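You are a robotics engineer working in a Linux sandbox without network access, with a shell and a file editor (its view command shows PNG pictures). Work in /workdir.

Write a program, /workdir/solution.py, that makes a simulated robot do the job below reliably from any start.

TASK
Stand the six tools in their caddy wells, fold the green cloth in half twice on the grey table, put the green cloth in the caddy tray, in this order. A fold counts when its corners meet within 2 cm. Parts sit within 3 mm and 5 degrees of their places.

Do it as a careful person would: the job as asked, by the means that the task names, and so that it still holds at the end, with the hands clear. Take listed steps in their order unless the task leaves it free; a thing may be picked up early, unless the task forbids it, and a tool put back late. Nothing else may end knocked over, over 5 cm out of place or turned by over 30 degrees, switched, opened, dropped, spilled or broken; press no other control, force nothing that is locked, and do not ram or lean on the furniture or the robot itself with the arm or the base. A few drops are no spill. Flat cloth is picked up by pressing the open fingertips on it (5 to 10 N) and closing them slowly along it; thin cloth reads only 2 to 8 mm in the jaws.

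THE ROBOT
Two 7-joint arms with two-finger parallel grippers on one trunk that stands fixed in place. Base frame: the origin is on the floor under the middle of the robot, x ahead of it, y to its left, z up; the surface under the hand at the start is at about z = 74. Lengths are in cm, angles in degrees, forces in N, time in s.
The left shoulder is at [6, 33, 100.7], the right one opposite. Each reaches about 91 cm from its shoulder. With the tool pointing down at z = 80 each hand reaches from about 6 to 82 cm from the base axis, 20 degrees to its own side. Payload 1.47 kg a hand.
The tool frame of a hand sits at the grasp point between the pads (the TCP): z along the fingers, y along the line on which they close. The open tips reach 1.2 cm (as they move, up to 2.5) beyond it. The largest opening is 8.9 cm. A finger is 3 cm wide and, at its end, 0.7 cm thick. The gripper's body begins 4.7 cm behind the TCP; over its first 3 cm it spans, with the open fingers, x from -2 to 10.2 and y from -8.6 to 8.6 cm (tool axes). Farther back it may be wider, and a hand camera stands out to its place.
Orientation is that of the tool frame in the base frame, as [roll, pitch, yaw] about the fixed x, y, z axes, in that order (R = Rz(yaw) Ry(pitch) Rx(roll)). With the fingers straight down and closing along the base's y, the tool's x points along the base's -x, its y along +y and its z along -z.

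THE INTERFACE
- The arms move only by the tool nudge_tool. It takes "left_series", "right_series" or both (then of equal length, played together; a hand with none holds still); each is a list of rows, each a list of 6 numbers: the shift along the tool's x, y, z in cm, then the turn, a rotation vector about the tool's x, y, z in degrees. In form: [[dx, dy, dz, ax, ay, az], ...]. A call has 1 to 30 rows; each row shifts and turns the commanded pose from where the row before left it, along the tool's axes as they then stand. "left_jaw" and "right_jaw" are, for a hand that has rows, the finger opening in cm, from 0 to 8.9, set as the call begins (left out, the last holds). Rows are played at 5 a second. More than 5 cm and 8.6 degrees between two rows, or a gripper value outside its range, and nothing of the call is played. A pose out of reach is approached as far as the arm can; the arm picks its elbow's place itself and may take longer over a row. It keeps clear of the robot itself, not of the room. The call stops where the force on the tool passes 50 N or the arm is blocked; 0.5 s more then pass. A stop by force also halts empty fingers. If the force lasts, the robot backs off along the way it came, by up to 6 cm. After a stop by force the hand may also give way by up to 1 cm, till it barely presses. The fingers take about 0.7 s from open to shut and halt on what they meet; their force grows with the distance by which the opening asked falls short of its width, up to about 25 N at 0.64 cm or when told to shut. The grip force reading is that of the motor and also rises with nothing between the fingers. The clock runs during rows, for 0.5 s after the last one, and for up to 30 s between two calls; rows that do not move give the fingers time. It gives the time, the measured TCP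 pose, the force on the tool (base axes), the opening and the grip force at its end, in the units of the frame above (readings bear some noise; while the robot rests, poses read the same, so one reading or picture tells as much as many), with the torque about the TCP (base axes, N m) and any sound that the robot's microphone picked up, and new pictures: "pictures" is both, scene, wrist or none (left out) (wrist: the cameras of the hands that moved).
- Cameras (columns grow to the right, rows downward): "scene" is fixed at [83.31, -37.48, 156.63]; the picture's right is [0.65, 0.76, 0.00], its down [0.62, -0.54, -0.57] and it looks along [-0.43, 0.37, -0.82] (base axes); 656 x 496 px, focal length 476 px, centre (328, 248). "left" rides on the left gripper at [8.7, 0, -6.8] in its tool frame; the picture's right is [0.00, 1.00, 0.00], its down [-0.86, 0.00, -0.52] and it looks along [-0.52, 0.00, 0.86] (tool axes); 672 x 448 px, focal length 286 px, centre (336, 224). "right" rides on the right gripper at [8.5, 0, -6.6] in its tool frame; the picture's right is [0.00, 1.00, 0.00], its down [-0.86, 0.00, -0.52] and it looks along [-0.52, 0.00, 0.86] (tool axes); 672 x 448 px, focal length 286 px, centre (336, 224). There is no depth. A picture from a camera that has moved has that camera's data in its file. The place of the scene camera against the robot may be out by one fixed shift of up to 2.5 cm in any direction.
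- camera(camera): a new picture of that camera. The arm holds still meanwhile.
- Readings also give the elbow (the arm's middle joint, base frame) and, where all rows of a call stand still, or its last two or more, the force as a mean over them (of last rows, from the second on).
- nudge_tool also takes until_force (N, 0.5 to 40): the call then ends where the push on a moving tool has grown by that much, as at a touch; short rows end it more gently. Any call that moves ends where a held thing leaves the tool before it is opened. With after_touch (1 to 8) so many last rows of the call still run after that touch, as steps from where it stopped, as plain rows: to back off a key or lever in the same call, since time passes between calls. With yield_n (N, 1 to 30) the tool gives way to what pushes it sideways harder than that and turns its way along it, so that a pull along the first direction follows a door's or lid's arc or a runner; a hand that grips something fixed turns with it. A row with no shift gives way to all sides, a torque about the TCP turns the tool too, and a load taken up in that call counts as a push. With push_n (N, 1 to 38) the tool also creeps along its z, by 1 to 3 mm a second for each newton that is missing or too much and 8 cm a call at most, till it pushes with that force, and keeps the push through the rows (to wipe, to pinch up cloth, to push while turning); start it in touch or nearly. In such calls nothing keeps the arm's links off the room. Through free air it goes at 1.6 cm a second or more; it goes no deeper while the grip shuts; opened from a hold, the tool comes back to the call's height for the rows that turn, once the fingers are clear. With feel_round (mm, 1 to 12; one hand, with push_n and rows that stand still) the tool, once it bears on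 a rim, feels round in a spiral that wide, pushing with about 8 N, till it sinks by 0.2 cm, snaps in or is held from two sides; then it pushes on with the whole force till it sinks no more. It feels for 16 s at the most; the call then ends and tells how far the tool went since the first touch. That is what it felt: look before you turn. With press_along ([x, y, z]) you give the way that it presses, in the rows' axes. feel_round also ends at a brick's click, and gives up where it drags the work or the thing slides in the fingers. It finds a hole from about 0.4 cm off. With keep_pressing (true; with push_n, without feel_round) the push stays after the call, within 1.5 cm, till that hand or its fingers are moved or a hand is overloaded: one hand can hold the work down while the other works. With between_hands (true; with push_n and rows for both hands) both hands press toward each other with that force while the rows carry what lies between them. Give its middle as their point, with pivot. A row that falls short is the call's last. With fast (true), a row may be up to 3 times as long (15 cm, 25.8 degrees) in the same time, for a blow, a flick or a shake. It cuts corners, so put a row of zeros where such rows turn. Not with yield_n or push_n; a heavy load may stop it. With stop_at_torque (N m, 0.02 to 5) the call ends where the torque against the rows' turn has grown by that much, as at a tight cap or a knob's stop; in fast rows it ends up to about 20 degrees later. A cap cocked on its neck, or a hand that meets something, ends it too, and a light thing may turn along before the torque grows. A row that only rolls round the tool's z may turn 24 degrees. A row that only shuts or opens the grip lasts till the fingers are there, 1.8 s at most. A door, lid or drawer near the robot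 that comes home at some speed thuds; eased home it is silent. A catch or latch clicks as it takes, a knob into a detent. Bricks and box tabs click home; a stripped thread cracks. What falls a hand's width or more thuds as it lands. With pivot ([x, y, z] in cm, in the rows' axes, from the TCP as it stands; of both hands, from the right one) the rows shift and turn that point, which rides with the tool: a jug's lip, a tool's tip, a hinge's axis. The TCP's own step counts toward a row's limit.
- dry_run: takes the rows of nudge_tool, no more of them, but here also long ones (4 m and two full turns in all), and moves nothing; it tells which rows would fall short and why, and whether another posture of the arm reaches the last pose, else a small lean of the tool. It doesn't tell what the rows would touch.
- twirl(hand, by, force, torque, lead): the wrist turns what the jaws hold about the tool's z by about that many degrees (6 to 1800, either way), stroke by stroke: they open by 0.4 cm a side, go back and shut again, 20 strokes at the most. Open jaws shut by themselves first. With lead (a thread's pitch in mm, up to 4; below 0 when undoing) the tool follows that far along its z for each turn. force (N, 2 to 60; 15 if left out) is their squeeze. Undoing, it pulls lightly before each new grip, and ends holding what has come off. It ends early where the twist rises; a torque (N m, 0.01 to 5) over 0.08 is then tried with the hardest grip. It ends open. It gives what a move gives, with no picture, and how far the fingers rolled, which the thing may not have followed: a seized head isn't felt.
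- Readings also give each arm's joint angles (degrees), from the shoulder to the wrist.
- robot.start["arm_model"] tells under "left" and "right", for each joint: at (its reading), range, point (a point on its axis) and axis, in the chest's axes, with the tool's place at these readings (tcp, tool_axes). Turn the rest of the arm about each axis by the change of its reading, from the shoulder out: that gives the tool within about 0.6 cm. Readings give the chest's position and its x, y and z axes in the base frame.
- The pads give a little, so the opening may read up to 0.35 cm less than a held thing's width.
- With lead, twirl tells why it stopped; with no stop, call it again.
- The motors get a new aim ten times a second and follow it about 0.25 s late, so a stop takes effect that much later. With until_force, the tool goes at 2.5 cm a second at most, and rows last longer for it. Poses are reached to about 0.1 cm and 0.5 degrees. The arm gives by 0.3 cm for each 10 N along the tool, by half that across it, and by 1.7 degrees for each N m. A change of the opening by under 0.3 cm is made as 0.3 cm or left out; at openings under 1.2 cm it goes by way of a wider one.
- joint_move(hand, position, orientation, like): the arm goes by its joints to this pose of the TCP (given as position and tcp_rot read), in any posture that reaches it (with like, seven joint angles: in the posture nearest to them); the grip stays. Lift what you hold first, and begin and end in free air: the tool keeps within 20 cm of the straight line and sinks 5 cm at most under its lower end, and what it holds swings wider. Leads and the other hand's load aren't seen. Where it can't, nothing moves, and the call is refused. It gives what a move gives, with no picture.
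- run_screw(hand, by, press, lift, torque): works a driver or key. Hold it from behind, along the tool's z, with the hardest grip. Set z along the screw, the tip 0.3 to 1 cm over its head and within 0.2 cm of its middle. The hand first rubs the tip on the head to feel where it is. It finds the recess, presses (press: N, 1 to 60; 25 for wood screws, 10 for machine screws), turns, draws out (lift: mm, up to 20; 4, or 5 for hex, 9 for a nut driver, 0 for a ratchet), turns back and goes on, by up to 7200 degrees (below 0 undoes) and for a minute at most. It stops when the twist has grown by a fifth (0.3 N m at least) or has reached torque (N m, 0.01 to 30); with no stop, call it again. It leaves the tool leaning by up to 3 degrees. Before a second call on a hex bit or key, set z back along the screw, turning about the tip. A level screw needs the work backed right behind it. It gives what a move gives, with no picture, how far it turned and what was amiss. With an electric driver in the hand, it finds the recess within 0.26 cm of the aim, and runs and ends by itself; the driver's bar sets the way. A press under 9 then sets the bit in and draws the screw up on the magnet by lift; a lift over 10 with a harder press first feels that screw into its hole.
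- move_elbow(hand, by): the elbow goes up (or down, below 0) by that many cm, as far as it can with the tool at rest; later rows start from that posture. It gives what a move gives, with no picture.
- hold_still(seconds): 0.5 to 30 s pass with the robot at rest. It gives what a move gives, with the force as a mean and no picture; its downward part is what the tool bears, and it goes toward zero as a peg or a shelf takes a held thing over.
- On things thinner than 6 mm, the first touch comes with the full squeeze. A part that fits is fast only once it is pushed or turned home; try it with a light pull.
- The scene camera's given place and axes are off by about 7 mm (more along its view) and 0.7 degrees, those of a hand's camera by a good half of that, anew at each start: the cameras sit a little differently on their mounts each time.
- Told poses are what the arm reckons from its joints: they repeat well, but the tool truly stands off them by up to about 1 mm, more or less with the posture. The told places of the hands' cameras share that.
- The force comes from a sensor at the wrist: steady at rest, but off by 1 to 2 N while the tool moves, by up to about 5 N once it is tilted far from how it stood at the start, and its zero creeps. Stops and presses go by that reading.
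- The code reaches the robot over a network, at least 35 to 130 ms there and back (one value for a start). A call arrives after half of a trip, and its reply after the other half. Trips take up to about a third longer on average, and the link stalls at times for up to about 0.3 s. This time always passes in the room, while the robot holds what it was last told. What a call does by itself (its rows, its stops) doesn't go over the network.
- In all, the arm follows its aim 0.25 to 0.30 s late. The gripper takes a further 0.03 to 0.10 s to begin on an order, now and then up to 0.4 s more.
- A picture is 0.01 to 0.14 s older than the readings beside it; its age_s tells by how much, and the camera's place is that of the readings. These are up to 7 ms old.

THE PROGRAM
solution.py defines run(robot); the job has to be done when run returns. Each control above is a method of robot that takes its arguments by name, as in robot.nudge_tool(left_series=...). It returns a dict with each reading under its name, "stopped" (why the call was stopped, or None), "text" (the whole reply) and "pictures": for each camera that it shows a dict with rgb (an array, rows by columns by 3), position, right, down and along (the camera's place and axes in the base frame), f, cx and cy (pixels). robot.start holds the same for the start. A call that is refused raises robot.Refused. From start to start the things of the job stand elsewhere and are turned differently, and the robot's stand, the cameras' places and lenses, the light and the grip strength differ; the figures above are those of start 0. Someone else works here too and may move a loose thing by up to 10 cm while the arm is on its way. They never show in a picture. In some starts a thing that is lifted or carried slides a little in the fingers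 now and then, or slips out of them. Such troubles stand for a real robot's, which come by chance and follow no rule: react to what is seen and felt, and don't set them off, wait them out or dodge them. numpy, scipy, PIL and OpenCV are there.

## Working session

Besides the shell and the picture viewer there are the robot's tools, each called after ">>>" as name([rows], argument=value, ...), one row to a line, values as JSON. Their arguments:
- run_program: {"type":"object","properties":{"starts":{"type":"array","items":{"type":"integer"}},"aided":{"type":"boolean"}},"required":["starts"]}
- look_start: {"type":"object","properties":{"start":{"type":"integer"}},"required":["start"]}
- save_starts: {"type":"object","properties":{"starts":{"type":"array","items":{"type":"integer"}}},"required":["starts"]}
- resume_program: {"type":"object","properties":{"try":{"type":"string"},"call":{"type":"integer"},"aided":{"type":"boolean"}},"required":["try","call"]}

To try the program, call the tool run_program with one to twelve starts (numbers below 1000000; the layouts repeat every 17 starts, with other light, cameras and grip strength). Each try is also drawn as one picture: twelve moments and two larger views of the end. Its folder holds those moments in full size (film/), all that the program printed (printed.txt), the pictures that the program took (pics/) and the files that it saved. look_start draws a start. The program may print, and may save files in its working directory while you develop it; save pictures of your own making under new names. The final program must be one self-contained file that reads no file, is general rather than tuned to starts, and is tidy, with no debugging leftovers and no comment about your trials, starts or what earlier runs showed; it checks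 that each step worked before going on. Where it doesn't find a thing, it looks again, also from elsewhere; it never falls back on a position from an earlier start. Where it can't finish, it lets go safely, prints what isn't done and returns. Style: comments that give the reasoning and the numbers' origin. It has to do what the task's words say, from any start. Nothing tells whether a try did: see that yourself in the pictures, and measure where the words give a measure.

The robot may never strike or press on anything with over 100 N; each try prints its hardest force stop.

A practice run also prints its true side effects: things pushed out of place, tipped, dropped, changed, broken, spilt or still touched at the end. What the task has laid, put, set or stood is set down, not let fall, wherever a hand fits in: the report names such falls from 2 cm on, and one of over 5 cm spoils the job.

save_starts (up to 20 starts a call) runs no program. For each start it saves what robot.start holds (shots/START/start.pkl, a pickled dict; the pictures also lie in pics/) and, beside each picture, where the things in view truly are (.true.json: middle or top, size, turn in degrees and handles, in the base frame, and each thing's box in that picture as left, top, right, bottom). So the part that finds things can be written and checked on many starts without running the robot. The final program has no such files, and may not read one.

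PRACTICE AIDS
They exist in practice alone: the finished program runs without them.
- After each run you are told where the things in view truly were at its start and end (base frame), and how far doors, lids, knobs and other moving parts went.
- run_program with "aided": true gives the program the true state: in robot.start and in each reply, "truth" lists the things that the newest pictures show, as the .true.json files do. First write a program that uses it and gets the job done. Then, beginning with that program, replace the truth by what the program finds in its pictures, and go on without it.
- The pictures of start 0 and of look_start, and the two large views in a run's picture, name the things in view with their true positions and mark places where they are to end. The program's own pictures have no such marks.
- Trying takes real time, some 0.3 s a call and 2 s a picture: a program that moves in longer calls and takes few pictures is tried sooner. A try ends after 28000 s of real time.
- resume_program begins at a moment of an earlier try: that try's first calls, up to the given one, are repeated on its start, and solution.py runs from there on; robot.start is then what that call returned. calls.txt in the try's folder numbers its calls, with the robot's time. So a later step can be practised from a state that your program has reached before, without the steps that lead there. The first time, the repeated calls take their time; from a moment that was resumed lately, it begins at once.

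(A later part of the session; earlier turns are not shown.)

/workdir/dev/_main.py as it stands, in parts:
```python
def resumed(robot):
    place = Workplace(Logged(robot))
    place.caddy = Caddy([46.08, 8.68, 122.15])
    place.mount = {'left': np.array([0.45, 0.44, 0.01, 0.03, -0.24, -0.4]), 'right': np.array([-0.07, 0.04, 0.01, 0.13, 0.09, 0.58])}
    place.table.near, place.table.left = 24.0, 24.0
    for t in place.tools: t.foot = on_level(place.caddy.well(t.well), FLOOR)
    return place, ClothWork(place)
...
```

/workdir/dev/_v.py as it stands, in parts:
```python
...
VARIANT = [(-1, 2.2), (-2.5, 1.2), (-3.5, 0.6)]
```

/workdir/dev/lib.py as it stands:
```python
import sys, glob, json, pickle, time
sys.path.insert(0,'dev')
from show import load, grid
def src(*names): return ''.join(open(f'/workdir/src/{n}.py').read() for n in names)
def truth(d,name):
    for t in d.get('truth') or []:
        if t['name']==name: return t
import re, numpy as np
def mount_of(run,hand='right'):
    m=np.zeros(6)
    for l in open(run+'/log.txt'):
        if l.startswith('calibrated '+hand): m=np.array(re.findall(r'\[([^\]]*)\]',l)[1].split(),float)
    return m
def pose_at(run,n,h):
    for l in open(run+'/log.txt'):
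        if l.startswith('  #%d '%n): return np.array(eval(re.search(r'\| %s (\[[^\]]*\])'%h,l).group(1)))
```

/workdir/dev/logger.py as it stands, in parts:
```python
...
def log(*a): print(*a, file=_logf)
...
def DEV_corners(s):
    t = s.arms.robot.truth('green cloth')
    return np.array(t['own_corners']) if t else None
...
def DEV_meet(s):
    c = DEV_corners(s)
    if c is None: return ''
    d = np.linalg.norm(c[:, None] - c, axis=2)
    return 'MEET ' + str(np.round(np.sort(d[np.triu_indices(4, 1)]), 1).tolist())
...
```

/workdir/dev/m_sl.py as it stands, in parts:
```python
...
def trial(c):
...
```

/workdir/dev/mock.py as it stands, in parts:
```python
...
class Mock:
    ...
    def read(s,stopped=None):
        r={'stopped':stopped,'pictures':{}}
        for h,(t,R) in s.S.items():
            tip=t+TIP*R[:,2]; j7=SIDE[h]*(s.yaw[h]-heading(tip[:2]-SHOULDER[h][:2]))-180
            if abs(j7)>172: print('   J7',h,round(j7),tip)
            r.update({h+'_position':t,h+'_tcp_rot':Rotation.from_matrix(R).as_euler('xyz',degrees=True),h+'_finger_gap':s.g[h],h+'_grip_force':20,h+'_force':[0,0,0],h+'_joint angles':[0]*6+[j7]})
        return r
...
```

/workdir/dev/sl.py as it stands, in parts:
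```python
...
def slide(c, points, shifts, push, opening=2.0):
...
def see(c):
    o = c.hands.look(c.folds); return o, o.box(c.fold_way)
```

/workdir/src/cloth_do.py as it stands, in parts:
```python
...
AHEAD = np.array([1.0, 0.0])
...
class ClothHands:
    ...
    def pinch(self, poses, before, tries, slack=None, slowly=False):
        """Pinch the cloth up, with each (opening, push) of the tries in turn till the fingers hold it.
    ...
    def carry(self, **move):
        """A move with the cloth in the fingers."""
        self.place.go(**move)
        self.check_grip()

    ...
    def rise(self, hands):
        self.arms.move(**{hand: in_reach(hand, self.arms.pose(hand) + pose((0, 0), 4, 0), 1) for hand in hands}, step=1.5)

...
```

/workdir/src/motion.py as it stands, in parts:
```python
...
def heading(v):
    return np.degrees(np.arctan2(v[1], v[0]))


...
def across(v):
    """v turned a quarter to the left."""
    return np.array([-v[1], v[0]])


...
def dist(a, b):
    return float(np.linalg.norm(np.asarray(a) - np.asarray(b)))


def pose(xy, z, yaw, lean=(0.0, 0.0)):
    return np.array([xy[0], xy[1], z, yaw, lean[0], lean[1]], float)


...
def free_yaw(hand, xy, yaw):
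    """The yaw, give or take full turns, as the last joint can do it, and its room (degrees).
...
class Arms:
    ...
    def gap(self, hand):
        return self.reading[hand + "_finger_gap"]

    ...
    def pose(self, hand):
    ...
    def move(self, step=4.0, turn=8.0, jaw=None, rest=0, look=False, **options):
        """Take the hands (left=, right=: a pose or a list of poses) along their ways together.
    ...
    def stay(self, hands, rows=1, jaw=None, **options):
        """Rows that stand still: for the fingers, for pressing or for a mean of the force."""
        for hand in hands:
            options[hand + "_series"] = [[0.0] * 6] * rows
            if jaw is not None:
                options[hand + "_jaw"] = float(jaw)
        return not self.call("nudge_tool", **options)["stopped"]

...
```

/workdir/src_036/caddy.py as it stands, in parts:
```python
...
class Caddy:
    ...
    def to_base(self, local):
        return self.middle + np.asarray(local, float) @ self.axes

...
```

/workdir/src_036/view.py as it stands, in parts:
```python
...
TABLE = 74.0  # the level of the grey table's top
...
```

```bash
cd /workdir && cat dev/sl.py && cat dev/logger.py && cat dev/build.py && cat dev/s3.sh && cat dev/mk.py dev/v.sh
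```

```text
BIAS = 0.15; FOLD1 = (4.5, 8); SWAY = 2
def guarded(c, f, *a):
    try: return f(c, *a)
    except (ValueError, TypeError, IndexError, c.arms.robot.Refused) as e: log("SETBACK code", repr(e))
    except Setback as s:
        log('SETBACK', s); c.hands.release(); raise GiveUp('stop')
def close(c, hs, opening, push, step=0.75):
    c.arms.stay(hs, 2, push_n=push)
    for g in (*np.arange(opening - step, 1.4, -step), 0): c.arms.stay(hs, 1, jaw=g, push_n=push)
def turned(p, about, by, to):
    R = np.array([towards(by), across(towards(by))]).T
    return pose(to + R @ (p[:2] - about), p[2], p[3] + by, R @ p[4:])
def layers(c, label, u=None):
    """true corners in the order of the stack, from the top, in (u: away from fold 2, v: away from fold 1)"""
    C = DEV_corners(c)[c.stack]; ref = C[1:3].mean(0); u, v = c.u, c.v
    log('**', label, *['%s(%.1f %.1f %.1f)' % ('ABCD'[k], (p - ref)[:2] @ u, (p - ref)[:2] @ v, p[2] - 74.1) for k, p in zip(c.stack, C)],
        'max', DEV_meet(c).split()[-1][:-1], 'g %.2f %.2f' % (c.arms.gap('left'), c.arms.gap('right')), c.arms.robot.n)
def pairs(c, label):
    C = DEV_corners(c); v = -c.fold_way
    log('**', label, *['%s(%.1f %.1f %.1f)' % ('ABCD'[t], (C[t] - C[b])[:2] @ across(v), (C[t] - C[b])[:2] @ v, C[t, 2] - 74.1) for t, b in c.pairs], c.arms.robot.n)
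def slide(c, points, shifts, push, opening=2.0):
    hands, arms, place = c.hands, c.arms, c.place
    poses = {h: hands.pinch_pose(h, p, heading(shifts[h]) + 90, opening, points.get(OTHER[h]), shift=shifts[h])[1] for h, p in points.items()}
    between, ways = np.mean([p[:2] for p in poses.values()], axis=0), {}
    for hand, p in poses.items():
        out = pose(p[:2] + 7 * unit(p[:2] - between), CLEAR, p[3], p[4:]); way = place.way_to(hand, out)
        ways[hand] = [in_reach(hand, q, 1) for q in (way[0], way[-1], at_height(p, CLEAR), at_height(p, TABLE + 6))]
    place.go(**ways, jaw=opening)
    hands.sink(poses, opening); arms.stay(poses, 1, push_n=push)
    hands.slide(shifts, push); hands.rise(poses)
def fix1(c, box, setback, push):
    C = DEV_corners(c)[:, :2]; v = -box.way; points, shifts = {}, {}
    d = [C[b] - setback * v - C[t] for t, b in c.pairs]
    if max(map(np.linalg.norm, d)) < 0.55: return False
    ends = [C[t] for t, b in c.pairs]; line = ends[1] - ends[0]; turn = (d[1] - d[0]) @ across(unit(line)) / np.linalg.norm(line)
    for h, e, dd in zip(HANDS, ends, d):
        points[h] = e + 4 * SIDE[h] * unit(line) - (3.5 if dd @ v > -0.3 else 10.5) * v
        shifts[h] = (d[0] + d[1]) / 2 + turn * across(points[h] - np.mean(ends, axis=0))
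    log('** slide', push, *[np.round([s @ across(v), s @ v], 1) for s in shifts.values()])
    slide(c, points, shifts, push); return True
def fix2(c, box, push):
    C = DEV_corners(c)[c.stack, :2]; d = C[1:3].mean(0) - 0.2 * c.u - C[0]
    if np.linalg.norm(d) < 0.7: d = d + 0.7 * c.u
    log('** slide', push, np.round([d @ c.u, d @ c.v], 1)); C0 = DEV_corners(c)[c.stack]
    slide(c, {'right': C[0] - 3 * c.u - 3 * c.v}, {'right': d}, push)
    return C0
def moved(c, C0):
    D = (DEV_corners(c)[c.stack] - C0)[:, :2]; log('** moved', *['(%.1f %.1f)' % (d @ c.u, d @ c.v) for d in D])
def fold2(c, box, name):
    hands, arms = c.hands, c.arms; v = box.way
    leans, inset = {'plain': ((22, 10), (2.0, 1.7)), 'flat': ((28, 0), (2.0, 1.0)), 'strip': ((28, 0), (2.0, -0.25))}[name]
    C = DEV_corners(c)[:, :2]; poses = {}
    for hand, end, lean, ins in zip(HANDS, (1, -1), leans, inset):
        mid = np.mean([box.edge(1, s, end * 2.5, 3.5, end * 6) for s in (1, -1)])
        point = box.to_base((box.edge(0, end, 0, 2.5) - end * ins, mid))
        poses[hand] = pose(point, TABLE + 1.5 * np.sin(np.radians(lean)), free_yaw(hand, point, heading(v))[0], -lean * end * v)
    L, R = poses['left'], poses['right']
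    log('** aim', name, '%.1f' % ((R[:2] - C.mean(0)) @ across(v)), '%.1f' % reach_left_over('left', L))
    c.place.go(left=c.place.way_to('left', at_height(L, CLEAR) + pose((0, 12), 0, 0)), right=c.place.way_to('right', at_height(R, CLEAR) + pose(-5 * v, 0, 0)), jaw=4.5)
    c.place.go(left=[at_height(L, CLEAR - 2), at_height(L, TABLE + 3)], right=[at_height(R, CLEAR - 2) + pose(-3 * v, 0, 0), at_height(R, TABLE + 3)], step=3)
    for k in range(3):
        hs = HANDS if k == 0 else bad
        arms.move(**{h: at_height(poses[h], poses[h][2] - 0.5) for h in hs}, step=0.45, until_force=3)
        close(c, hs, 4.5, 8); hands.held = {h: 4.5 for h in HANDS}
        arms.move(**{h: at_height(poses[h], poses[h][2] + 1.5) for h in HANDS}, step=1, look=True)
        log('** gaps', arms.gap('left'), arms.gap('right'), arms.robot.n)
        bad = [h for h in HANDS if not 0.18 <= arms.gap(h) <= 0.6]
        if not bad or k == 1: break
        arms.move(**{h: at_height(poses[h], poses[h][2] - 0.5) for h in bad}, step=0.45, until_force=1.5)
        arms.stay(bad, 1, push_n=6); arms.stay(bad, 1, jaw=4.5, push_n=6)
        arms.move(**{h: at_height(poses[h], poses[h][2] + 2) for h in bad}, step=1)
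    by = wrap(90 - heading(v)); x, y = 41, hands.line - 5
    ends = {h: turned(poses[h], L[:2], by, np.array([x, y])) for h in HANDS}
    ways = {h: [at_height(poses[h], TABLE + 6), at_height(poses[h], TABLE + 17.5)] for h in HANDS}
    for s in (0.25, 0.5, 0.75, 1):
        to = (1 - s) * L[:2] + s * np.array([x + 26, y])
        for h in HANDS: ways[h].append(in_reach(h, at_height(turned(poses[h], L[:2], s * by, to), TABLE + 17.5)))
    hands.carry(**ways, step=2.5, turn=6, rest=2, look=True)
    (tl, bl), (tr, br) = c.pairs; c.stack = [tl, bl, br, tr]; c.u, c.v = AHEAD, RIGHT
    C = DEV_corners(c)[c.stack] - arms.pose('right')[:3]; log('** hang', *['(%.1f %.1f)' % (-p[2], -p[1]) for p in C], arms.robot.n)
    path = ((-25, 14.2, 0), (-17, 12.3, 0), (-13.5, 11, 0), (-2, 2.1, 20), (0, 1.2, 20)); way = -AHEAD
    hands.carry(**{h: [in_reach(h, pose(e[:2] + on * way, TABLE + z, e[3], e[4:] - lean * way)) for on, z, lean in path] for h, e in ends.items()}, step=2, rest=1, look=True)
    layers(c, 'laid')
    hands.release(2.5 * way, opening=1.5)
    c.place.go(left=in_reach('left', pose(arms.pose('left')[:2] + (0, 8), CLEAR + 2, arms.pose('left')[3])), right=in_reach('right', at_height(arms.pose('right'), CLEAR) + pose((0, -4), 0, 0)))
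    hands.where, hands.laid_at = np.array([x + 7, y - 6]), None; c.folds, c.fold_way = 2, way
def flip(c, outline, box):
    hands, arms = c.hands, c.arms; w = box.way
    point = box.to_base((box.edge(0, 1, 0, 3) - 2.3, 0))
    grip = hands.pinch_pose('right', point, heading(w), 6)[1]
    hands.pinch({'right': grip}, outline, ((6, 6), (6.5, 8)))
    hands.carry(right=[at_height(grip, TABLE + 3), pose(point - 8 * w, TABLE + 18, grip[3])], step=2, rest=2, look=True)
    C = DEV_corners(c)[c.stack] - arms.pose('right')[:3]; log('** hang', *['(%.1f %.1f)' % (-p[2], p[:2] @ c.v) for p in C], arms.gap('right'), arms.robot.n)
    end = np.array([62, hands.line - 14])
    path = ((-24, 17, 0), (-24, 13.6, 0), (-17, 12, 0), (-13, 10.5, 0), (-2, 2.1, 20), (0, 1.2, 20))
    hands.lay({'right': end}, {'right': grip[3]}, -w, [(on, TABLE + z, lean) for on, z, lean in path], step=2)
    hands.release(-2.5 * w, opening=2.0)
    c.stack = c.stack[::-1]; c.u = w; c.fold_way = -w; hands.where = end + 7 * w
def to_fold1(c, n=7, allowed=1.3):
    c.allowed = allowed
    for k in range(n):
        o = c.hands.look(0); DEV_state(c, o, o.box(RIGHT)); C = DEV_corners(c)
        try:
            if (ends := c.middle_line(o)) is not None:
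                line = ends[1] - ends[0]; a, b = (C[:, :2] - np.mean(ends, axis=0)) @ line, (C[:, :2] - np.mean(ends, axis=0)) @ across(line)
                c.pairs = [(int(np.argmax(s * a + b)), int(np.argmax(s * a - b))) for s in (-1, 1)]
                log('** aim1', *['%.1f' % ((e - C[list(p), :2].mean(0)) @ across(unit(line))) for e, p in zip(ends, c.pairs)])
                c.fold_once(o, ends)
            elif k < n - 1: c.allowed += 0.2 * (o.area > 930); c.spreading.step(o)
        except Setback as s: log('SETBACK', s); c.hands.put_down()
        if c.folds: return True
def bare(robot):
    place = Workplace(Logged(robot)); place.find_caddy()
    for t in place.tools:
        tr = place.arms.robot.truth(t.name)
        if tr: t.foot = on_level(tr['centre'][:2], FLOOR)
    place.calibrate('right')
    c = ClothWork(place)
    c.rng = np.random.default_rng(int(abs(sum(robot.start['left_joint angles']) * 100 + sum(robot.start['right_position']) * 1000)))
    return c
def see(c):
    o = c.hands.look(c.folds); return o, o.box(c.fold_way)

import time as _time, pickle as _pickle
np.set_printoptions(precision=2, suppress=True, linewidth=200)
_logf = open('log.txt', 'w', buffering=1)
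def log(*a): print(*a, file=_logf)
class Logged:
    """development only: logs every call, keeps the pictures"""
    def __init__(s, robot):
        s._r = robot; s.start = robot.start; s.Refused = robot.Refused; s.n = 0; s.tr = robot.start.get('truth', []); s.last = robot.start
        s.t0 = _time.time()
    def truth(s, name):
        for t in s.tr:
            if t['name'] == name: return t
    def __getattr__(s, name):
        def f(**a):
            t = _time.time()
            r = getattr(s._r, name)(**a)
            s.n += 1
            if 'truth' in r: s.tr = r['truth']
            if 'left_position' in r: s.last = r
            hs = [h for h in ('left', 'right') if h + '_series' in a or a.get('hand') == h]
            o = ' '.join('%s=%s' % (k, v) for k, v in a.items() if not k.endswith('series') and k != 'pictures')
            st = (r.get('stopped') or '')
            st = 'TOUCH' if 'as much as was asked' in st else st[:90]
            log('  #%d %s w%.0f t%s %s %s' % (s.n, name[:5], _time.time() - s.t0, r.get('time_s'), o, st),
                  *['| %s %s %s F%s g%s %s j7 %s' % (h[0], np.round(Arms.pose(type('A', (Arms,), {'reading': r, '__init__': lambda s: None})(), h), 2).tolist(), len(a.get(h + '_series', [])), r.get(h + '_force'), r.get(h + '_finger_gap'), r.get(h + '_grip_force'), r[h + '_joint angles'][6]) for h in hs if h + '_position' in r])
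            known = ('left_', 'right_', 'chest', 'time_s', 'left joints', 'right joints', 'stopped in', 'stops so far')
            for l in r['text'].split('\n'):
                if not l.startswith(known) and l != 'taken': log('      >', l[:260])
            if r.get('pictures'):
                d = {k: v for k, v in s.last.items() if k not in ('pictures', 'text')}
                d['truth'] = s.tr
                d['pictures'] = {c: {**p, 'rgb': cv2.imencode('.png', np.ascontiguousarray(p['rgb'][..., ::-1]))[1]} for c, p in r['pictures'].items()}
                _pickle.dump(d, open('r%03d.pkl' % s.n, 'wb'))
                c = s.truth('green cloth')
                if c: log('      cloth', c.get('own_corners'), c.get('lies_open'), c.get('top_z'))
            return r
        return f
def DEV_truth(s, tool):
    t = s.arms.robot.truth(tool.name)
    return ('T', t['centre'], t['tilt']) if t else ()
def DEV_corners(s):
    t = s.arms.robot.truth('green cloth')
    return np.array(t['own_corners']) if t else None
def DEV_square(s, middle, way):
    c = DEV_corners(s)
    if c is None: return ()
    l = (c[:, :2] - middle) @ np.array([way, across(way)]).T
    return 'in', np.round(np.c_[15.3 - np.abs(l), c[:, 2] - 74.1], 1).tolist()
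def DEV_pinch(s, poses):
    c = DEV_corners(s)
    if c is None: return
    for h, p in poses.items():
        d = np.linalg.norm(c[:, :2] - p[:2], axis=1); k = d.argmin()
        log('  PINCH', h[0], 'ABCD'[k], '%.1f' % d[k], 'closing off diag %.0f' % abs(wrap(p[3] + 90 - heading(p[:2] - c[k, :2]), 180)), 'lean %.0f' % np.linalg.norm(p[4:]))
def DEV_meet(s):
    c = DEV_corners(s)
    if c is None: return ''
    d = np.linalg.norm(c[:, None] - c, axis=2)
    return 'MEET ' + str(np.round(np.sort(d[np.triu_indices(4, 1)]), 1).tolist())
def DEV_state(s, outline, box):
    c = DEV_corners(s); extra = []
    if s.folds:
        extra = [np.array([box.length, box.width, box.misfit]), DEV_meet(s), s.place.caddy.to_own(box.middle)]
        if c is not None:
            l = np.c_[(c[:, :2] - box.middle) @ box.axes.T, c[:, 2] - TABLE]
            log('  corners', np.round(l[np.argsort(-l[:, 2])], 1).tolist())
    if c is not None and not s.folds and outline.area > 850:
        # how far each true corner is from where a square through the others would put it
        try:
            ideal = [box.corner(*e) for e in ((-1, -1), (-1, 1), (1, 1), (1, -1))]
            pts = np.array([box.to_base(m) for m, _ in ideal])
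            log('  ears', *['%s%.1f/%.1f' % ('ABCD'[k], np.linalg.norm(pts - c[k, :2], axis=1).min(), ideal[np.linalg.norm(pts - c[k, :2], axis=1).argmin()][1]) for k in range(4)])
        except Exception: pass
    log('== %s' % ('spread', 'fold1', 'fold2')[s.folds], round(outline.area), *extra, s.arms.robot.n)
def DEV_hang(s, on):
    if on:
        s.arms.stay(['right'], 1, pictures='wrist'); c = DEV_corners(s)
        if c is not None: log('** hang', s.arms.gap('right'), DEV_meet(s), np.round(c - s.arms.pose('right')[:3], 1).tolist(), s.arms.robot.n)
def DEV_catch(s, box, label):
    if label: s.arms.stay(['right'], 1, pictures='wrist')
    C = DEV_corners(s)
    if C is None: return
    if not label: s.C0 = C; return
    way = across(box.way); C0 = s.C0
    sg = np.sign((C0[:, :2] - box.middle) @ way); inward = -sg * ((C - C0)[:, :2] @ way)
    top = np.array([C0[k, 2] >= C0[sg == sg[k], 2].max() for k in range(4)])
    log('** catch', label, 'gap', s.arms.gap('right'), 'top %.1f bottom %.1f' % (inward[top].sum(), inward[~top].sum()), s.arms.robot.n)
"""build.py main.py [modules..]  -> dev solution;  build.py final -> final"""
import sys
MODS=['motion','view','caddy','tool_see','cloth_see','work','tool_do','cloth_do']
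import os
s=''.join(open(f'src/{n}.py').read() for n in MODS if os.path.exists(f'src/{n}.py'))
if sys.argv[1]=='final':
    s+=open('src/main.py').read()
    s=''.join(l for l in s.splitlines(True) if not l.rstrip().endswith('# DEV'))
else:
    s+=open('dev/logger.py').read()+open(sys.argv[1]).read()
open('solution.py','w').write(s); compile(s,'solution.py','exec'); print(len(s.splitlines()),'lines')
for d in runs/$1_*; do echo "--- ${d#runs/}: $(grep '== spread' $d/log.txt | awk '{printf "%s ",$3}') $(grep '  ears' $d/log.txt | tail -1 | cut -c7-)"; grep -E '^\*\*|SETBACK|GRIP 4.5' $d/log.txt | grep -v 'hang.*MEET' | sed -E 's/^\*\* //; s/ +/ /g; s/\[ /[/g; s/ \]/]/g' | awk '{printf "%s%s", $0, (/^(aim|GRIP| GRIP|slide|gaps|moved)/?" | ":"\n")}'; echo; done | grep -v '^$'
"""mk.py RUN main.py : dev build for resuming RUN, with the calibration from its log"""
from lib import *
import subprocess
run='runs/'+sys.argv[1]
L=[l for l in open(run+'/log.txt') if l.startswith('calibrated')][-1]
place=np.array(re.findall(r'\[([^\]]*)\]',L)[0].split(),float).tolist(); near,left=map(float,L.split()[-2:])
head=f'''
def resumed(robot):
    place = Workplace(Logged(robot))
    place.caddy = Caddy({place})
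    place.mount = {{'left': np.array({mount_of(run,'left').tolist()}), 'right': np.array({mount_of(run).tolist()})}}
    place.table.near, place.table.left = {near}, {left}
    for t in place.tools: t.foot = on_level(place.caddy.well(t.well), FLOOR)
    return place, ClothWork(place)
def snap(c, label):
    c.arms.stay(['right'], 1, pictures='wrist')
    log('**', label, DEV_meet(c), DEV_corners(c).tolist(), c.arms.robot.n)
'''
open('dev/_main.py','w').write(head+open(sys.argv[2]).read())
subprocess.run(['python3','dev/build.py','dev/_main.py'])
# v.sh RUN main.py 'VARIANT'
(cat dev/$2; echo "VARIANT = $3") > dev/_v.py; python3 dev/mk.py $1 dev/_v.py
```

```bash
cd /workdir && for f in e1 e2 e3 e4 e5; do echo "=== $f"; grep -v '^$' dev/$f.py | head -40 | cut -c1-190; done | head -150; echo; cat dev/ear.py | cut -c1-200 | head -60
```

```text
=== e1
def lay(c, xy, way, yaw, hang, opening, lean=0):
    path = ((-hang-8, hang+3, 0), (-hang-6, hang, 0), (-hang+1, hang-3, 0), (-2, 1.8, lean), (0, 0.9, lean))
    ps = [pose(xy + on * way, TABLE + z, yaw, -l * way) for on, z, l in path]
    c.carry(right=ps[0], step=3, rest=2); snap(c, 'hang')
    c.carry(right=ps[1:], step=2); snap(c, 'laid')
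def run(robot):
    place, c = resumed(robot)
    c.folds = 2; c.where = np.array([42., -42.])
    arms = place.arms
    o = c.look(); box = o.box(RIGHT)
    place.look('right', aimed((*box.to_base((6, 0)), TABLE), 80, -180, tilt=0, off=45), jaw=8.9)
    for variant in ('along', 'apex', 'along6'):
        log('==', variant, DEV_meet(c), box.size, box.misfit, arms.robot.n)
        if variant.startswith('along'):
            op = 6.5 if variant == 'along6' else 4.5
            way = box.way; pt = box.to_base((box.length / 2 - 1.6, 0)); hang = 14.5
        else:
            op = 4.0
            way = unit(box.way - across(box.way)); pt = box.to_base((box.length / 2, -box.width / 2)) - 3.0 * way; hang = 19.5
        p = c.pinch_pose('right', pt, heading(way) + 90, op)[1]
        c.pinch({'right': p}, o, ((op, 6),)); snap(c, 'pinched')
        c.carry(right=at_height(p, TABLE + hang + 3), step=2)
        lay(c, pt, way, p[3], hang, op)
        arms.move(right=at_height(arms.pose('right'), TABLE), step=0.4, until_force=2)
        arms.stay(['right'], 1, jaw=op - 0.5, push_n=3)
        c.held = set()
        arms.move(right=at_height(arms.pose('right'), TABLE + 5), step=1.5)
        o = c.look(); box = o.box(RIGHT)
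    log('== end', DEV_meet(c), box.size, box.misfit, arms.robot.n)
=== e2
def lay(c, xy, way, yaw, hang, lean=20):
    path = ((-hang-8, hang+3, 0), (-hang-6, hang, 0), (-hang+1, hang-3, 0), (-2, 1.8, lean), (0, 0.8, lean))
    ps = [pose(xy + on * way, TABLE + z, yaw, -l * way) for on, z, l in path]
    c.carry(right=ps[0], step=3, rest=2); snap(c, 'hang')
    if meet(c) > 6: raise GiveUp()
    c.carry(right=ps[1:], step=2)
    c.release(2.5 * way, opening=2)
def meet(c):
    k = DEV_corners(c); return np.linalg.norm(k[:, None] - k, axis=2).max()
def pinned(c, edge, way, yaw, depth, g, lean, push):
    arms = c.arms
    p = pose(edge + (g / 2 - depth) * way, TABLE, yaw, -lean * way)
    c.place.go(right=c.place.way_to('right', at_height(p, TABLE + 4)), jaw=g)
    arms.move(right=at_height(p, TABLE - .5), step=0.45, until_force=3)
    arms.stay(['right'], 2, push_n=push)
    n = int(np.ceil((g - 2) / 1.3))
    for k in np.r_[np.linspace(g, 2, n + 1)[1:], 0]:
        shift = arms.tool_axes('right').T @ on_level(-(g - max(k, .8)) / 2 * way, 0.)
        g = k
        arms.call('nudge_tool', right_series=[[float(shift[0]), float(shift[1]), 0., 0., 0., 0.]], right_jaw=float(g), push_n=push)
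def plain(c, edge, way, yaw, depth, g, lean, push):
    arms = c.arms
    p = pose(edge + (g / 2 - depth) * way, TABLE, yaw, -lean * way)
    c.place.go(right=c.place.way_to('right', at_height(p, TABLE + 4)), jaw=g)
    arms.move(right=at_height(p, TABLE - .5), step=0.45, until_force=3)
    arms.stay(['right'], 2, push_n=push)
    arms.stay(['right'], 1, jaw=0, push_n=push)
def run(robot):
    place, c = resumed(robot)
    c.folds = 2; c.where = np.array([42., -42.])
    arms = place.arms
    o = c.look(); box = o.box(RIGHT)
    for f, a in [VARIANT] * 3:
        log('==', f.__name__, a, DEV_meet(c), box.size, '%.1f' % box.misfit, DEV_corners(c).tolist(), arms.robot.n)
        if meet(c) > 4: return
        way = box.way; edge = box.to_base((box.length / 2 - .3, 0))
        yaw = c.pinch_pose('right', edge, heading(way), 4)[1][3]
        f(c, edge, way, yaw, *a); c.held = {'right'}
        snap(c, 'pinched %.2f' % arms.gap('right'))
        try:
=== e3
def lay(c, xy, way, yaw, hang, g, push, lean=0):
    path = ((-hang-8, hang+3, 0), (-hang-6, hang, 0), (-hang+1, hang-3, 0), (0.7, 3.2, lean), (0, 1.2, lean))
    ps = [pose(xy + on * way, TABLE + z, yaw, -l * way) for on, z, l in path]
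    c.carry(right=ps[0], step=3, rest=2); snap(c, 'hang')
    if meet(c) > 6: raise GiveUp()
    c.carry(right=ps[1:], step=2)
    arms = c.arms
    arms.move(right=at_height(ps[-1], TABLE - .5), step=0.45, until_force=2)
    arms.stay(['right'], 1, push_n=push)
    arms.stay(['right'], 1, jaw=g, push_n=push); c.held = set()
    arms.move(right=at_height(arms.pose('right'), TABLE + 5), step=1.5)
def meet(c):
    k = DEV_corners(c); return np.linalg.norm(k[:, None] - k, axis=2).max()
def pinned(c, edge, way, yaw, depth, g, lean, push):
    arms = c.arms
    p = pose(edge + (g / 2 - depth) * way, TABLE, yaw, -lean * way)
    c.place.go(right=c.place.way_to('right', at_height(p, TABLE + 4)), jaw=g)
    arms.move(right=at_height(p, TABLE - .5), step=0.45, until_force=3)
    arms.stay(['right'], 2, push_n=push)
    n = int(np.ceil((g - 2) / 1.3))
    for k in np.r_[np.linspace(g, 2, n + 1)[1:], 0]:
        shift = arms.tool_axes('right').T @ on_level(-(g - max(k, .8)) / 2 * way, 0.)
        g = k
        arms.call('nudge_tool', right_series=[[float(shift[0]), float(shift[1]), 0., 0., 0., 0.]], right_jaw=float(g), push_n=push)
def plain(c, edge, way, yaw, depth, g, lean, push):
    arms = c.arms
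    p = pose(edge + (g / 2 - depth) * way, TABLE, yaw, -lean * way)
    c.place.go(right=c.place.way_to('right', at_height(p, TABLE + 4)), jaw=g)
    arms.move(right=at_height(p, TABLE - .5), step=0.45, until_force=3)
    arms.stay(['right'], 2, push_n=push)
    arms.stay(['right'], 1, jaw=0, push_n=push)
def run(robot):
    place, c = resumed(robot)
    c.folds = 2; c.where = np.array([42., -42.])
    arms = place.arms
    o = c.look(); box = o.box(RIGHT)
    for f, a in [VARIANT] * 2:
        log('==', f.__name__, a, DEV_meet(c), box.size, '%.1f' % box.misfit, DEV_corners(c).tolist(), arms.robot.n)
        if meet(c) > 4: return
        way = box.way; edge = box.to_base((box.length / 2 - .3, 0))
=== e4
def scene(c, label):
    c.arms.stay(['right'], 1, pictures='both')
    log('**', label, DEV_corners(c).tolist(), c.arms.robot.n)
def run(robot):
    place, c = resumed(robot)
    c.where = np.array([42., -36.])
    arms = place.arms
    for variant, end in VARIANT:
        o = c.look(); box = o.box(RIGHT)
        log('== %s' % variant, round(o.area), box.size, '%.1f' % box.misfit, *DEV_square(c, box.middle, box.way), arms.robot.n)
        if variant == 'end': return
        out = end * across(box.way)
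        poses = {}
        for hand, side in zip(HANDS, (-1, 1)):
            u = side * (box.length / 2 - 4.2)
            e = box.to_base((u, box.edge(1, end, u, 2)))
            pt, closing = (e - 0.8 * out, heading(box.way)) if variant == 'd' else (e - 1.6 * out, heading(out))
            poses[hand] = c.pinch_pose(hand, pt, closing, 3.2, box.to_base((-u, end * box.width / 2)))[1]
        place.go(**{h: [in_reach(h, p, 1) for p in place.way_to(h, at_height(poses[h], TABLE + 3))] for h in poses}, jaw=3.2)
        arms.move(**{h: at_height(p, p[2] - 0.5) for h, p in poses.items()}, step=0.45, until_force=3)
        arms.stay(poses, 2, push_n=6)
        if variant == 'd':
            arms.move(**{h: arms.pose(h) + np.r_[-s * 1.2 * box.way, 0, 0, 0, 0] for h, s in zip(HANDS, (-1, 1))}, step=0.6, push_n=6)
        arms.stay(poses, 1, jaw=0, push_n=6); c.held = set(HANDS)
        scene(c, 'pinched %s %s' % (arms.gap('left'), arms.gap('right')))
        way = end
        hang = 29.5
        first = c.start + (hang + 4) * (way < 0)
        yaws = c.lift_side_by_side(c.start + (4 if way > 0 else 22), TABLE + 35, spare=0.5)
        wide = arms.pose("right"); wide[1] = c.line - 44
        arms.move(right=wide, step=0.5, until_force=1.5)
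        apart = dist(arms.pose("left")[:3], arms.pose("right")[:3]) - 0.7
        scene(c, 'hang %.1f' % apart)
        path = [(0, hang + 2), (3, hang - 1), (hang / 2 + 4, hang / 2 - 1), (hang + 1.5, 1.6), (hang + 4, 0.7)]
        ways = {hand: [in_reach(hand, pose((first + way * on, y), TABLE + z, yaw)) for on, z in path]
                for hand, y, yaw in zip(HANDS, (c.line - 2, c.line - 2 - apart), yaws)}
        c.carry(**{hand: ps[0] for hand, ps in ways.items()}, step=3, rest=2)

"""ear.py cols run:calls:corner ... : raw crops round a true corner"""
from lib import *
import os
exec(src('motion','view','caddy','cloth_see'))
ims=[]
for a in sys.argv[2:]:
    run,calls,k=a.split(':')
    run=glob.glob('runs/'+run)[0]
    sel=[n for t in calls.split(',') for n in range(int(t.partition('-')[0]),int(t.partition('-')[2] or t)+1)]
    for n in sel:
        if not glob.glob(f'{run}/r{n:03d}.pkl'): continue
        d=load(f'{run}/r{n:03d}.pkl'); t=truth(d,'green cloth')
        for c in d['pictures']:
            v=View(d['pictures'][c]); p=np.array(t['own_corners']['ABCD'.index(k)]); u=v.pixels(p)
            rng=np.linalg.norm(p-d['pictures'][c]['position'])
            if not (20<u[0]<650 and 20<u[1]<428) or rng>float(os.environ.get('R',60)): continue
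            h=286*5/rng
            M=np.array([[130/h,0,130-u[0]*130/h],[0,130/h,130-u[1]*130/h]])
            im=cv2.warpAffine(np.ascontiguousarray(d['pictures'][c]['rgb'][...,::-1]),M,(260,260),flags=cv2.INTER_CUBIC)
            cv2.circle(im,(130,130),3,(0,0,255),1); cv2.putText(im,'%s #%d%s z%.1f r%.0f'%(run[14:],n,c[0],p[2]-74,rng),(3,13),0,0.45,(0,0,0),1); ims.append(im)
grid(ims,int(sys.argv[1]),1,'viz/a.png'); print(len(ims))
```

```bash
cd /workdir && cat dev/top.py dev/show.py dev/zc.py | cut -c1-220; tail -30 dev/m_sl.py | cut -c1-200; grep -E '^\*\*|==|corners' runs/037_start0/log.txt | head -20 | cut -c1-220
```

```text
"""top.py cols run:calls[:cams] ... : cloth as seen from above, true corners in red, found corners with doubt"""
from lib import *
exec(src('motion','view','caddy','cloth_see'))
np.set_printoptions(precision=1,suppress=True,linewidth=200)
import os
HALF=float(os.environ.get("HALF",25))
def top(d,c,label,half=HALF,px=160/HALF*float(os.environ.get("Z",1))):
    v=View(d['pictures'][c]); o=Outline(v,TABLE+0.1); t=truth(d,'green cloth')
    mid=(o.points.min(0)+o.points.max(0))/2 if o.area else np.array([45,-35])
    st=np.arange(-half,half,1/px); G=np.stack(np.meshgrid(mid[0]-st,mid[1]-st,indexing='ij'),-1)
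    im=np.clip(sample(v.rgb,v.pixels(on_level(G,TABLE+.1)))*170,0,255).astype(np.uint8)[...,::-1].copy()
    to=lambda p:(int((mid[1]-p[1]+half)*px),int((mid[0]-p[0]+half)*px))
    if t:
        for k,p in enumerate(t['own_corners']): cv2.circle(im,to(v.on_plane(v.pixels(p),TABLE+.1)),3,(0,0,255),-1 if p[2]<74.25 else 1); cv2.putText(im,'ABCD'[k],np.add(to(p),(-12,-3)),0,0.4,(0,0,200),1)
    for k in o.corners:
        if k.doubt<3: cv2.putText(im,'%.1f'%k.doubt,np.add(to(k.point),(3,10)),0,0.4,(160,0,0),1)
    cv2.putText(im,label+' a%d'%o.area,(3,13),0,0.45,(0,0,0),1); return im
if __name__=='__main__':
    ims=[]
    for a in sys.argv[2:]:
        parts=a.split(':')+['','']
        for run in sorted(glob.glob('runs/'+parts[0])):
            if parts[1] in ('','=='):
                sel=[int(l.split()[-1]) for l in open(run+'/log.txt') if l.startswith('== ') and l.split()[-1].isdigit()]
                if not parts[1]: sel=[int(f[-7:-4]) for f in sorted(glob.glob(run+'/r[0-9]*.pkl'))]
            else:
                sel=[n for t in parts[1].split(',') for n in range(int(t.partition('-')[0]),int(t.partition('-')[2] or t)+1)]
            for n in sel:
                if not glob.glob(f'{run}/r{n:03d}.pkl'): continue
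                d=load(f'{run}/r{n:03d}.pkl')
                for c in d['pictures']:
                    if c[0] in (parts[2] or 'lr'): ims.append(top(d,c,run[14:]+' #%d%s'%(n,c[0])))
    grid(ims,int(sys.argv[1]),1,'viz/a.png'); print(len(ims))
import sys, pickle, glob, cv2, numpy as np
def load(f):
    d=pickle.load(open(f,'rb'))
    for p in d['pictures'].values():
        if p['rgb'].ndim==1: p['rgb']=np.ascontiguousarray(cv2.imdecode(p['rgb'],1)[...,::-1])
    return d
def grid(ims,cols,scale,out):
    h=max(i.shape[0] for i in ims); w=max(i.shape[1] for i in ims)
    rows=(len(ims)+cols-1)//cols
    S=np.zeros((rows*h,cols*w,3),np.uint8)
    for k,i in enumerate(ims): S[k//cols*h:k//cols*h+i.shape[0],k%cols*w:k%cols*w+i.shape[1]]=i
    cv2.imwrite(out,cv2.resize(S,None,fx=scale,fy=scale,interpolation=cv2.INTER_AREA if scale<1 else cv2.INTER_CUBIC))
if __name__=='__main__':
    # show.py cols scale run[:n,n,..[:cams]] ...
    cols,scale=int(sys.argv[1]),float(sys.argv[2]); ims=[]
    for a in sys.argv[3:]:
        parts=a.split(':')+['','']
        run=glob.glob('runs/'+parts[0])[0]
        fs=sorted(glob.glob(run+'/r[0-9]*.pkl'))
        if parts[1]:
            sel=set()
            for t in parts[1].split(','):
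                lo,_,hi=t.partition('-'); sel|=set(range(int(lo),int(hi or lo)+1))
            fs=[f for f in fs if int(f[-7:-4]) in sel]
        for f in fs:
            for c,p in load(f)['pictures'].items():
                if parts[2] and c[0] not in parts[2]: continue
                i=np.ascontiguousarray(p['rgb'][:448,:,::-1]); cv2.putText(i,run.split('/')[-1]+' '+f[-7:-4]+c[0],(5,24),0,0.8,(0,255,255),2); ims.append(i)
    grid(ims,cols,scale,'viz/a.png'); print(len(ims))
"""zc.py cols half run:calls[:cams[:corners]] : zoom on true corners"""
from lib import *
exec(src('motion','view'))
ims=[]; H=float(sys.argv[2])
for a in sys.argv[3:]:
    parts=a.split(':')+['','']
    for run in sorted(glob.glob('runs/'+parts[0])):
        for n in parts[1].split(','):
            d=load(f'{run}/r{int(n):03d}.pkl'); C=np.array(truth(d,'green cloth')['own_corners'])
            for cam,p in d['pictures'].items():
                if cam[0] not in (parts[2] or 'r'): continue
                v=View(p); done=[]
                for k in [ 'ABCD'.index(x) for x in (parts[3] or 'ABCD')]:
                    if any(np.linalg.norm(C[k]-C[j])<5 for j in done): continue
                    done.append(k); near=C[np.linalg.norm(C-C[k],axis=1)<5].mean(0)
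                    px=v.pixels(near); r=H*p['f']/((near-p['position'])@np.array(p['along'])); s=150/r
                    M=np.array([[s,0,150-s*px[0]],[0,s,150-s*px[1]]])
                    im=cv2.warpAffine(np.ascontiguousarray(p['rgb'][...,::-1]),M,(300,300),flags=cv2.INTER_CUBIC)
                    im=np.clip(im*1.35,0,255).astype(np.uint8)
                    for j in range(4):
                        q=(v.pixels(C[j])-px)*s+150
                        if abs(q-150).max()<150: cv2.circle(im,tuple(q.astype(int)),2,(0,0,255),-1); cv2.putText(im,'ABCD'[j],tuple((q+(4,-4)).astype(int)),0,0.45,(0,0,200),1)
                    cv2.putText(im,run[14:]+' #'+n+cam[0],(3,13),0,0.45,(0,255,255),1); ims.append(im)
grid(ims,int(sys.argv[1]),1,'viz/a.png'); print(len(ims))
                c.fold_once(o, ends)
            elif k < n - 1: c.allowed += 0.2 * (o.area > 930); c.spreading.step(o)
        except Setback as s: log('SETBACK', s); c.hands.put_down()
        if c.folds: return True
def bare(robot):
    place = Workplace(Logged(robot)); place.find_caddy()
    for t in place.tools:
        tr = place.arms.robot.truth(t.name)
        if tr: t.foot = on_level(tr['centre'][:2], FLOOR)
    place.calibrate('right')
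    c = ClothWork(place)
    c.rng = np.random.default_rng(int(abs(sum(robot.start['left_joint angles']) * 100 + sum(robot.start['right_position']) * 1000)))
    return c
def see(c):
    o = c.hands.look(c.folds); return o, o.box(c.fold_way)
def trial(c):
    if not to_fold1(c, 6): return
    name = c.rng.choice(['plain', 'flat', 'strip']); push = c.rng.choice([1.5, 3, 6])
    for k in range(3):
        o, box = see(c); pairs(c, 'fold1 %.1f %.1f' % (box.length, box.width))
        if k == 2 or not fix1(c, box, 1.5 * (name == 'strip'), push): break
    fold2(c, box, name)
    for k in range(2):
        o, box = see(c); layers(c, 'fold2' if k == 0 else 'flipped')
        C0 = fix2(c, box, c.rng.choice([1.2, 3, 6]))
        o, box = see(c); moved(c, C0); layers(c, 'slid')
        if k == 0: flip(c, o, box)
def run(robot):
    try: guarded(bare(robot), trial)
    except (GiveUp, Setback) as e: log('SETBACK end', e)
== spread 260 8
== spread 485 35
== spread 939 54
== spread 985 80
** aim1 -0.1 -0.0
** hang 0.27 MEET [1.0, 1.3, 30.4, 30.7, 30.8, 31.1] [[2.4, 30.2, -13.6], [0.1, -0.5, -14.5], [-0.9, -0.7, -14.5], [1.2, 29.9, -13.8]] 95
** fold1 16.1 31.8 A(0.1 0.1 0.2) B(0.2 0.1 0.5) 101
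** slide 6.0 [-0.1 -1.6] [-0.1 -1.6]
** fold1 16.1 31.7 A(0.1 0.0 0.2) B(0.3 0.1 0.5) 109
** slide 6.0 [-0.2 -1.5] [-0.2 -1.6]
** fold1 16.1 31.8 A(0.1 0.0 0.1) B(0.3 0.2 0.5) 117
** aim strip -0.1 8.4
** gaps 0.27 0.48 127
** hang (14.0 -1.5) (14.6 -1.2) (14.6 1.0) (13.4 1.3) 129
** laid A(-0.0 -0.9 0.7) D(0.2 -1.1 0.5) C(-0.2 1.1 0.7) B(-1.5 1.4 0.0) max 3.1 g 0.27 0.44 130
** fold2 A(-0.0 -0.9 0.7) D(0.2 -1.1 0.5) C(-0.2 1.1 0.7) B(-1.5 1.4 0.0) max 3.1 g 1.48 8.87 136
** slide 6.0 [-0.2  0.9]
** moved (-0.2 0.8) (0.0 0.6) (0.0 0.6) (0.0 0.6)
** slid A(-0.2 -0.7 0.7) D(0.2 -1.2 0.4) C(-0.2 1.1 0.6) B(-1.5 1.4 0.0) max 3.1 g 1.48 8.87 143
** hang (10.7 6.4) (12.9 5.1) (14.7 6.7) (14.9 6.2) 0.36 150
```

```bash
cd /workdir && python3 - <<'E'
s=open('dev/sl.py').read()
head=s[:s.index('def slide(')]+s[s.index('def to_fold1'):s.index('def trial(')] if 'def trial(' in s else s[:s.index('def slide(')]+s[s.index('def to_fold1'):]
open('dev/base1.py','w').write(head)
E
cat > dev/p1f.py <<'E'
def shot(c, label, both=False):
    c.arms.stay(['right'], 1, pictures='both' if both else 'wrist'); rel(c, label)
def rel(c, label):
    """corners from the top of the stack, along u (the carry) and v (toward the open edge), from the lowest"""
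    C = DEV_corners(c)[c.stack]; ref = C[3]
    log('**', label, *['%s(%.1f %.1f %.1f)' % ('ABCD'[k], (p - ref)[:2] @ c.u, (p - ref)[:2] @ c.v, p[2] - 74.1) for k, p in zip(c.stack[:3], C)],
        'ABCD'[c.stack[3]], 'moved (%.1f %.1f)' % ((ref - c.ref0)[:2] @ c.u, (ref - c.ref0)[:2] @ c.v), 'max', DEV_meet(c).split()[-1][:-1], 'g %.2f' % c.arms.gap('right'), c.arms.robot.n)
def order(c, box, u):
    C = DEV_corners(c); c.u, c.v = u, -box.way
    s = (C[:, :2] - box.middle) @ u; a, b = np.flatnonzero(s < 0), np.flatnonzero(s > 0)
    c.stack = [*a[np.argsort(C[a, 2])], *b[np.argsort(-C[b, 2])]]; c.ref0 = C[c.stack[3]]
def p1(c, outline, box, d=1.6, g=2.6, e=6.0, end=1, lean=35, comb=3.0, loss=1.0, film=False, push=7, low=1.3):
    hands, arms = c.hands, c.arms
    u = -end * across(box.way); order(c, box, u); rel(c, 'fold1')
    at = -box.length / 2 + e
    edge = box.to_base((at, box.edge(1, end, at, 3))); goal = box.to_base((at, box.edge(1, -end, at, 3)))
    point = edge + d * u; yaw = free_yaw('right', point, heading(box.way))[0]
    hands.pinch({'right': pose(point, TABLE, yaw)}, outline, [(g, push)], slowly=True)
    if film: shot(c, 'pinched')
    L = dist(edge, goal) / 2; mid = (edge + goal) / 2; flap = 2 * d; r = L - flap
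    def P(s, z, l): return pose(mid + s * u, TABLE + z, yaw, -l * u)
    path = [P(-r + 1.5, 4, 0), P(-0.45 * r, 0.68 * r, 0), P(0, 0.92 * r, 10), P(0.5 * r, 0.7 * r, 25), P(0.82 * r - loss, 0.38 * r, lean), P(r - loss, low, lean)]
    if film:
        for k, p in enumerate(path): hands.carry(right=p, step=2); shot(c, 'path%d' % k, True)
    else:
        hands.carry(right=path, step=2, rest=1, look=True); rel(c, 'laid')
    arms.stay(['right'], jaw=1.5); hands.held = {}
    if film: shot(c, 'open')
    arms.move(right=arms.pose('right') + pose(comb * u, 0, 0), step=1)
    if film: shot(c, 'combed')
    hands.rise(['right'])
    hands.where = mid + L / 2 * u; c.folds, c.fold_way = 2, -u
    o, b = see(c); rel(c, 'fold2 %.1f %.1f' % (b.length, b.width))
    return o, b
def run(robot):
    place, c = resumed(robot); c.folds, c.fold_way = 1, -AHEAD; c.hands.where = np.array([47, c.hands.line - 17])
    try:
        o, box = see(c); p1(c, o, box, **VARIANT)
    except (Setback, GiveUp) as e: log('SETBACK', e)
E
cat dev/base1.py dev/p1f.py > dev/x.py; bash dev/v.sh 037_start0 x.py "dict(film=True)"; cat dev/base1.py | tail -8
```

```text
1933 lines
        tr = place.arms.robot.truth(t.name)
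        if tr: t.foot = on_level(tr['centre'][:2], FLOOR)
    place.calibrate('right')
    c = ClothWork(place)
    c.rng = np.random.default_rng(int(abs(sum(robot.start['left_joint angles']) * 100 + sum(robot.start['right_position']) * 1000)))
    return c
def see(c):
    o = c.hands.look(c.folds); return o, o.box(c.fold_way)
```

>>> resume_program(try="037_start0", call=101, aided=true)

```text
start 0: the program ran to its end; ended at 293 s after 28 calls; force stops 0; side effects: none; picture: runs/038_start0/film.png
truly, at the start (base frame, cm): putty pot middle [41.5, 10.2, 76.9], turned -91.0 degrees; lens fluid bottle middle [42.1, 17.2, 77.4], turned -91.0 degrees; air blower middle [32.6, 14.3, 79.8], turned -91.0 degrees; red lens brush middle [32.2, 20.8, 78.8], turned -91.0 degrees; screen spray middle [33.0, 7.6, 79.5], turned -91.0 degrees; swab tube middle [41.2, 22.5, 78.5], turned -91.0 degrees; green cloth middle [52.0, -23.1, 75.6], its own corners [[56.9, -13.6, 74.1], [49.6, -18.9, 74.1], [45.6, -36.6, 74.1], [61.5, -19.9, 74.1]], 27% lying open; grey table top [63.5, -37.2, 74.0], turned -90.0 degrees; caddy tray top [37.4, 14.8, 74.4], turned -91.0 degrees; cleaning caddy middle [42.4, 14.7, 75.2], turned -91.0 degrees; thumb nut middle [51.3, 44.2, 83.6], turned -90.0 degrees; scrap tray middle [53.5, 35.5, 75.2], turned -90.0 degrees; battery cell middle [51.3, 47.1, 78.1], turned -90.0 degrees; contact lid middle [51.3, 50.5, 82.2], turned -90.0 degrees; cell frame middle [51.3, 50.5, 81.0], turned -90.0 degrees; scorched cell middle [51.3, 49.4, 78.1], turned -90.0 degrees
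truly, at the end (base frame, cm): putty pot middle [41.5, 10.2, 76.9], turned -91.0 degrees; lens fluid bottle middle [42.1, 17.2, 77.4], turned -91.0 degrees; air blower middle [32.6, 14.3, 79.8], turned -91.0 degrees; red lens brush middle [32.2, 20.8, 78.8], turned -91.0 degrees; screen spray middle [33.0, 7.6, 79.5], turned -91.0 degrees; swab tube middle [41.2, 22.5, 78.5], turned -91.0 degrees; green cloth middle [46.4, -21.5, 74.5], its own corners [[53.5, -13.5, 74.3], [52.9, -13.1, 75.1], [53.1, -15.4, 76.2], [53.5, -13.4, 74.1]], 26% lying open; grey table top [63.5, -37.2, 74.0], turned -90.0 degrees; caddy tray top [37.4, 14.8, 74.4], turned -91.0 degrees; cleaning caddy middle [42.4, 14.7, 75.2], turned -91.0 degrees; thumb nut middle [51.3, 44.2, 83.6], turned -90.0 degrees; scrap tray middle [53.5, 35.5, 75.2], turned -90.0 degrees
```

```bash
cd /workdir; grep -E '^\*\*|SETB|GRIP' runs/038_start0/log.txt; cd dev && python3 - <<'E'
import os; os.chdir('..')
E
cd /workdir && python3 dev/show.py 4 0.6 038_start0:9-28:r
```

```text
** fold1 C(-31.5 0.1 0.0) B(-31.3 0.2 0.5) A(0.1 0.1 0.2) D moved (0.0 0.0) max 31.6 g 8.87 1
  GRIP 2.6 7 0.44
** pinched C(-30.5 -1.7 2.4) B(-30.9 -1.5 3.3) A(-0.1 0.2 0.1) D moved (-1.0 0.4) max 31.1 g 0.41 10
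** path0 C(-27.7 -1.8 5.2) B(-27.9 -1.7 6.3) A(-0.1 0.2 0.1) D moved (-1.0 0.4) max 28.6 g 0.41 12
** path1 C(-22.6 -2.6 9.1) B(-22.9 -2.2 10.8) A(-0.1 0.1 0.1) D moved (-1.0 0.4) max 25.4 g 0.41 14
** path2 C(-16.8 -2.7 12.4) B(-16.8 -2.3 14.3) A(-0.1 0.1 0.1) D moved (-1.0 0.4) max 22.2 g 0.36 16
** path3 C(-10.0 -2.3 10.3) B(-9.6 -2.3 12.0) A(-0.1 0.1 0.1) D moved (-1.0 0.4) max 15.5 g 0.36 18
** path4 C(-6.5 -2.2 6.5) B(-5.9 -2.3 8.1) A(-0.1 0.1 0.1) D moved (-1.0 0.4) max 10.3 g 0.36 20
** path5 C(-4.1 -1.9 3.1) B(-3.6 -2.5 4.8) A(-0.1 -0.0 0.2) D moved (-0.9 0.4) max 6.5 g 0.36 22
** open C(-3.0 -0.5 2.6) B(-0.7 -0.8 3.1) A(-0.1 0.1 0.2) D moved (-0.9 0.4) max 4.0 g 1.45 24
** combed C(-2.0 -0.4 2.1) B(0.4 -0.6 0.6) A(-0.1 0.1 0.2) D moved (-0.9 0.5) max 2.9 g 1.45 26
** fold2 16.0 16.0 C(-2.0 -0.4 2.1) B(0.3 -0.6 1.0) A(-0.1 -0.0 0.2) D moved (-0.9 0.5) max 2.9 g 8.87 28
10
```

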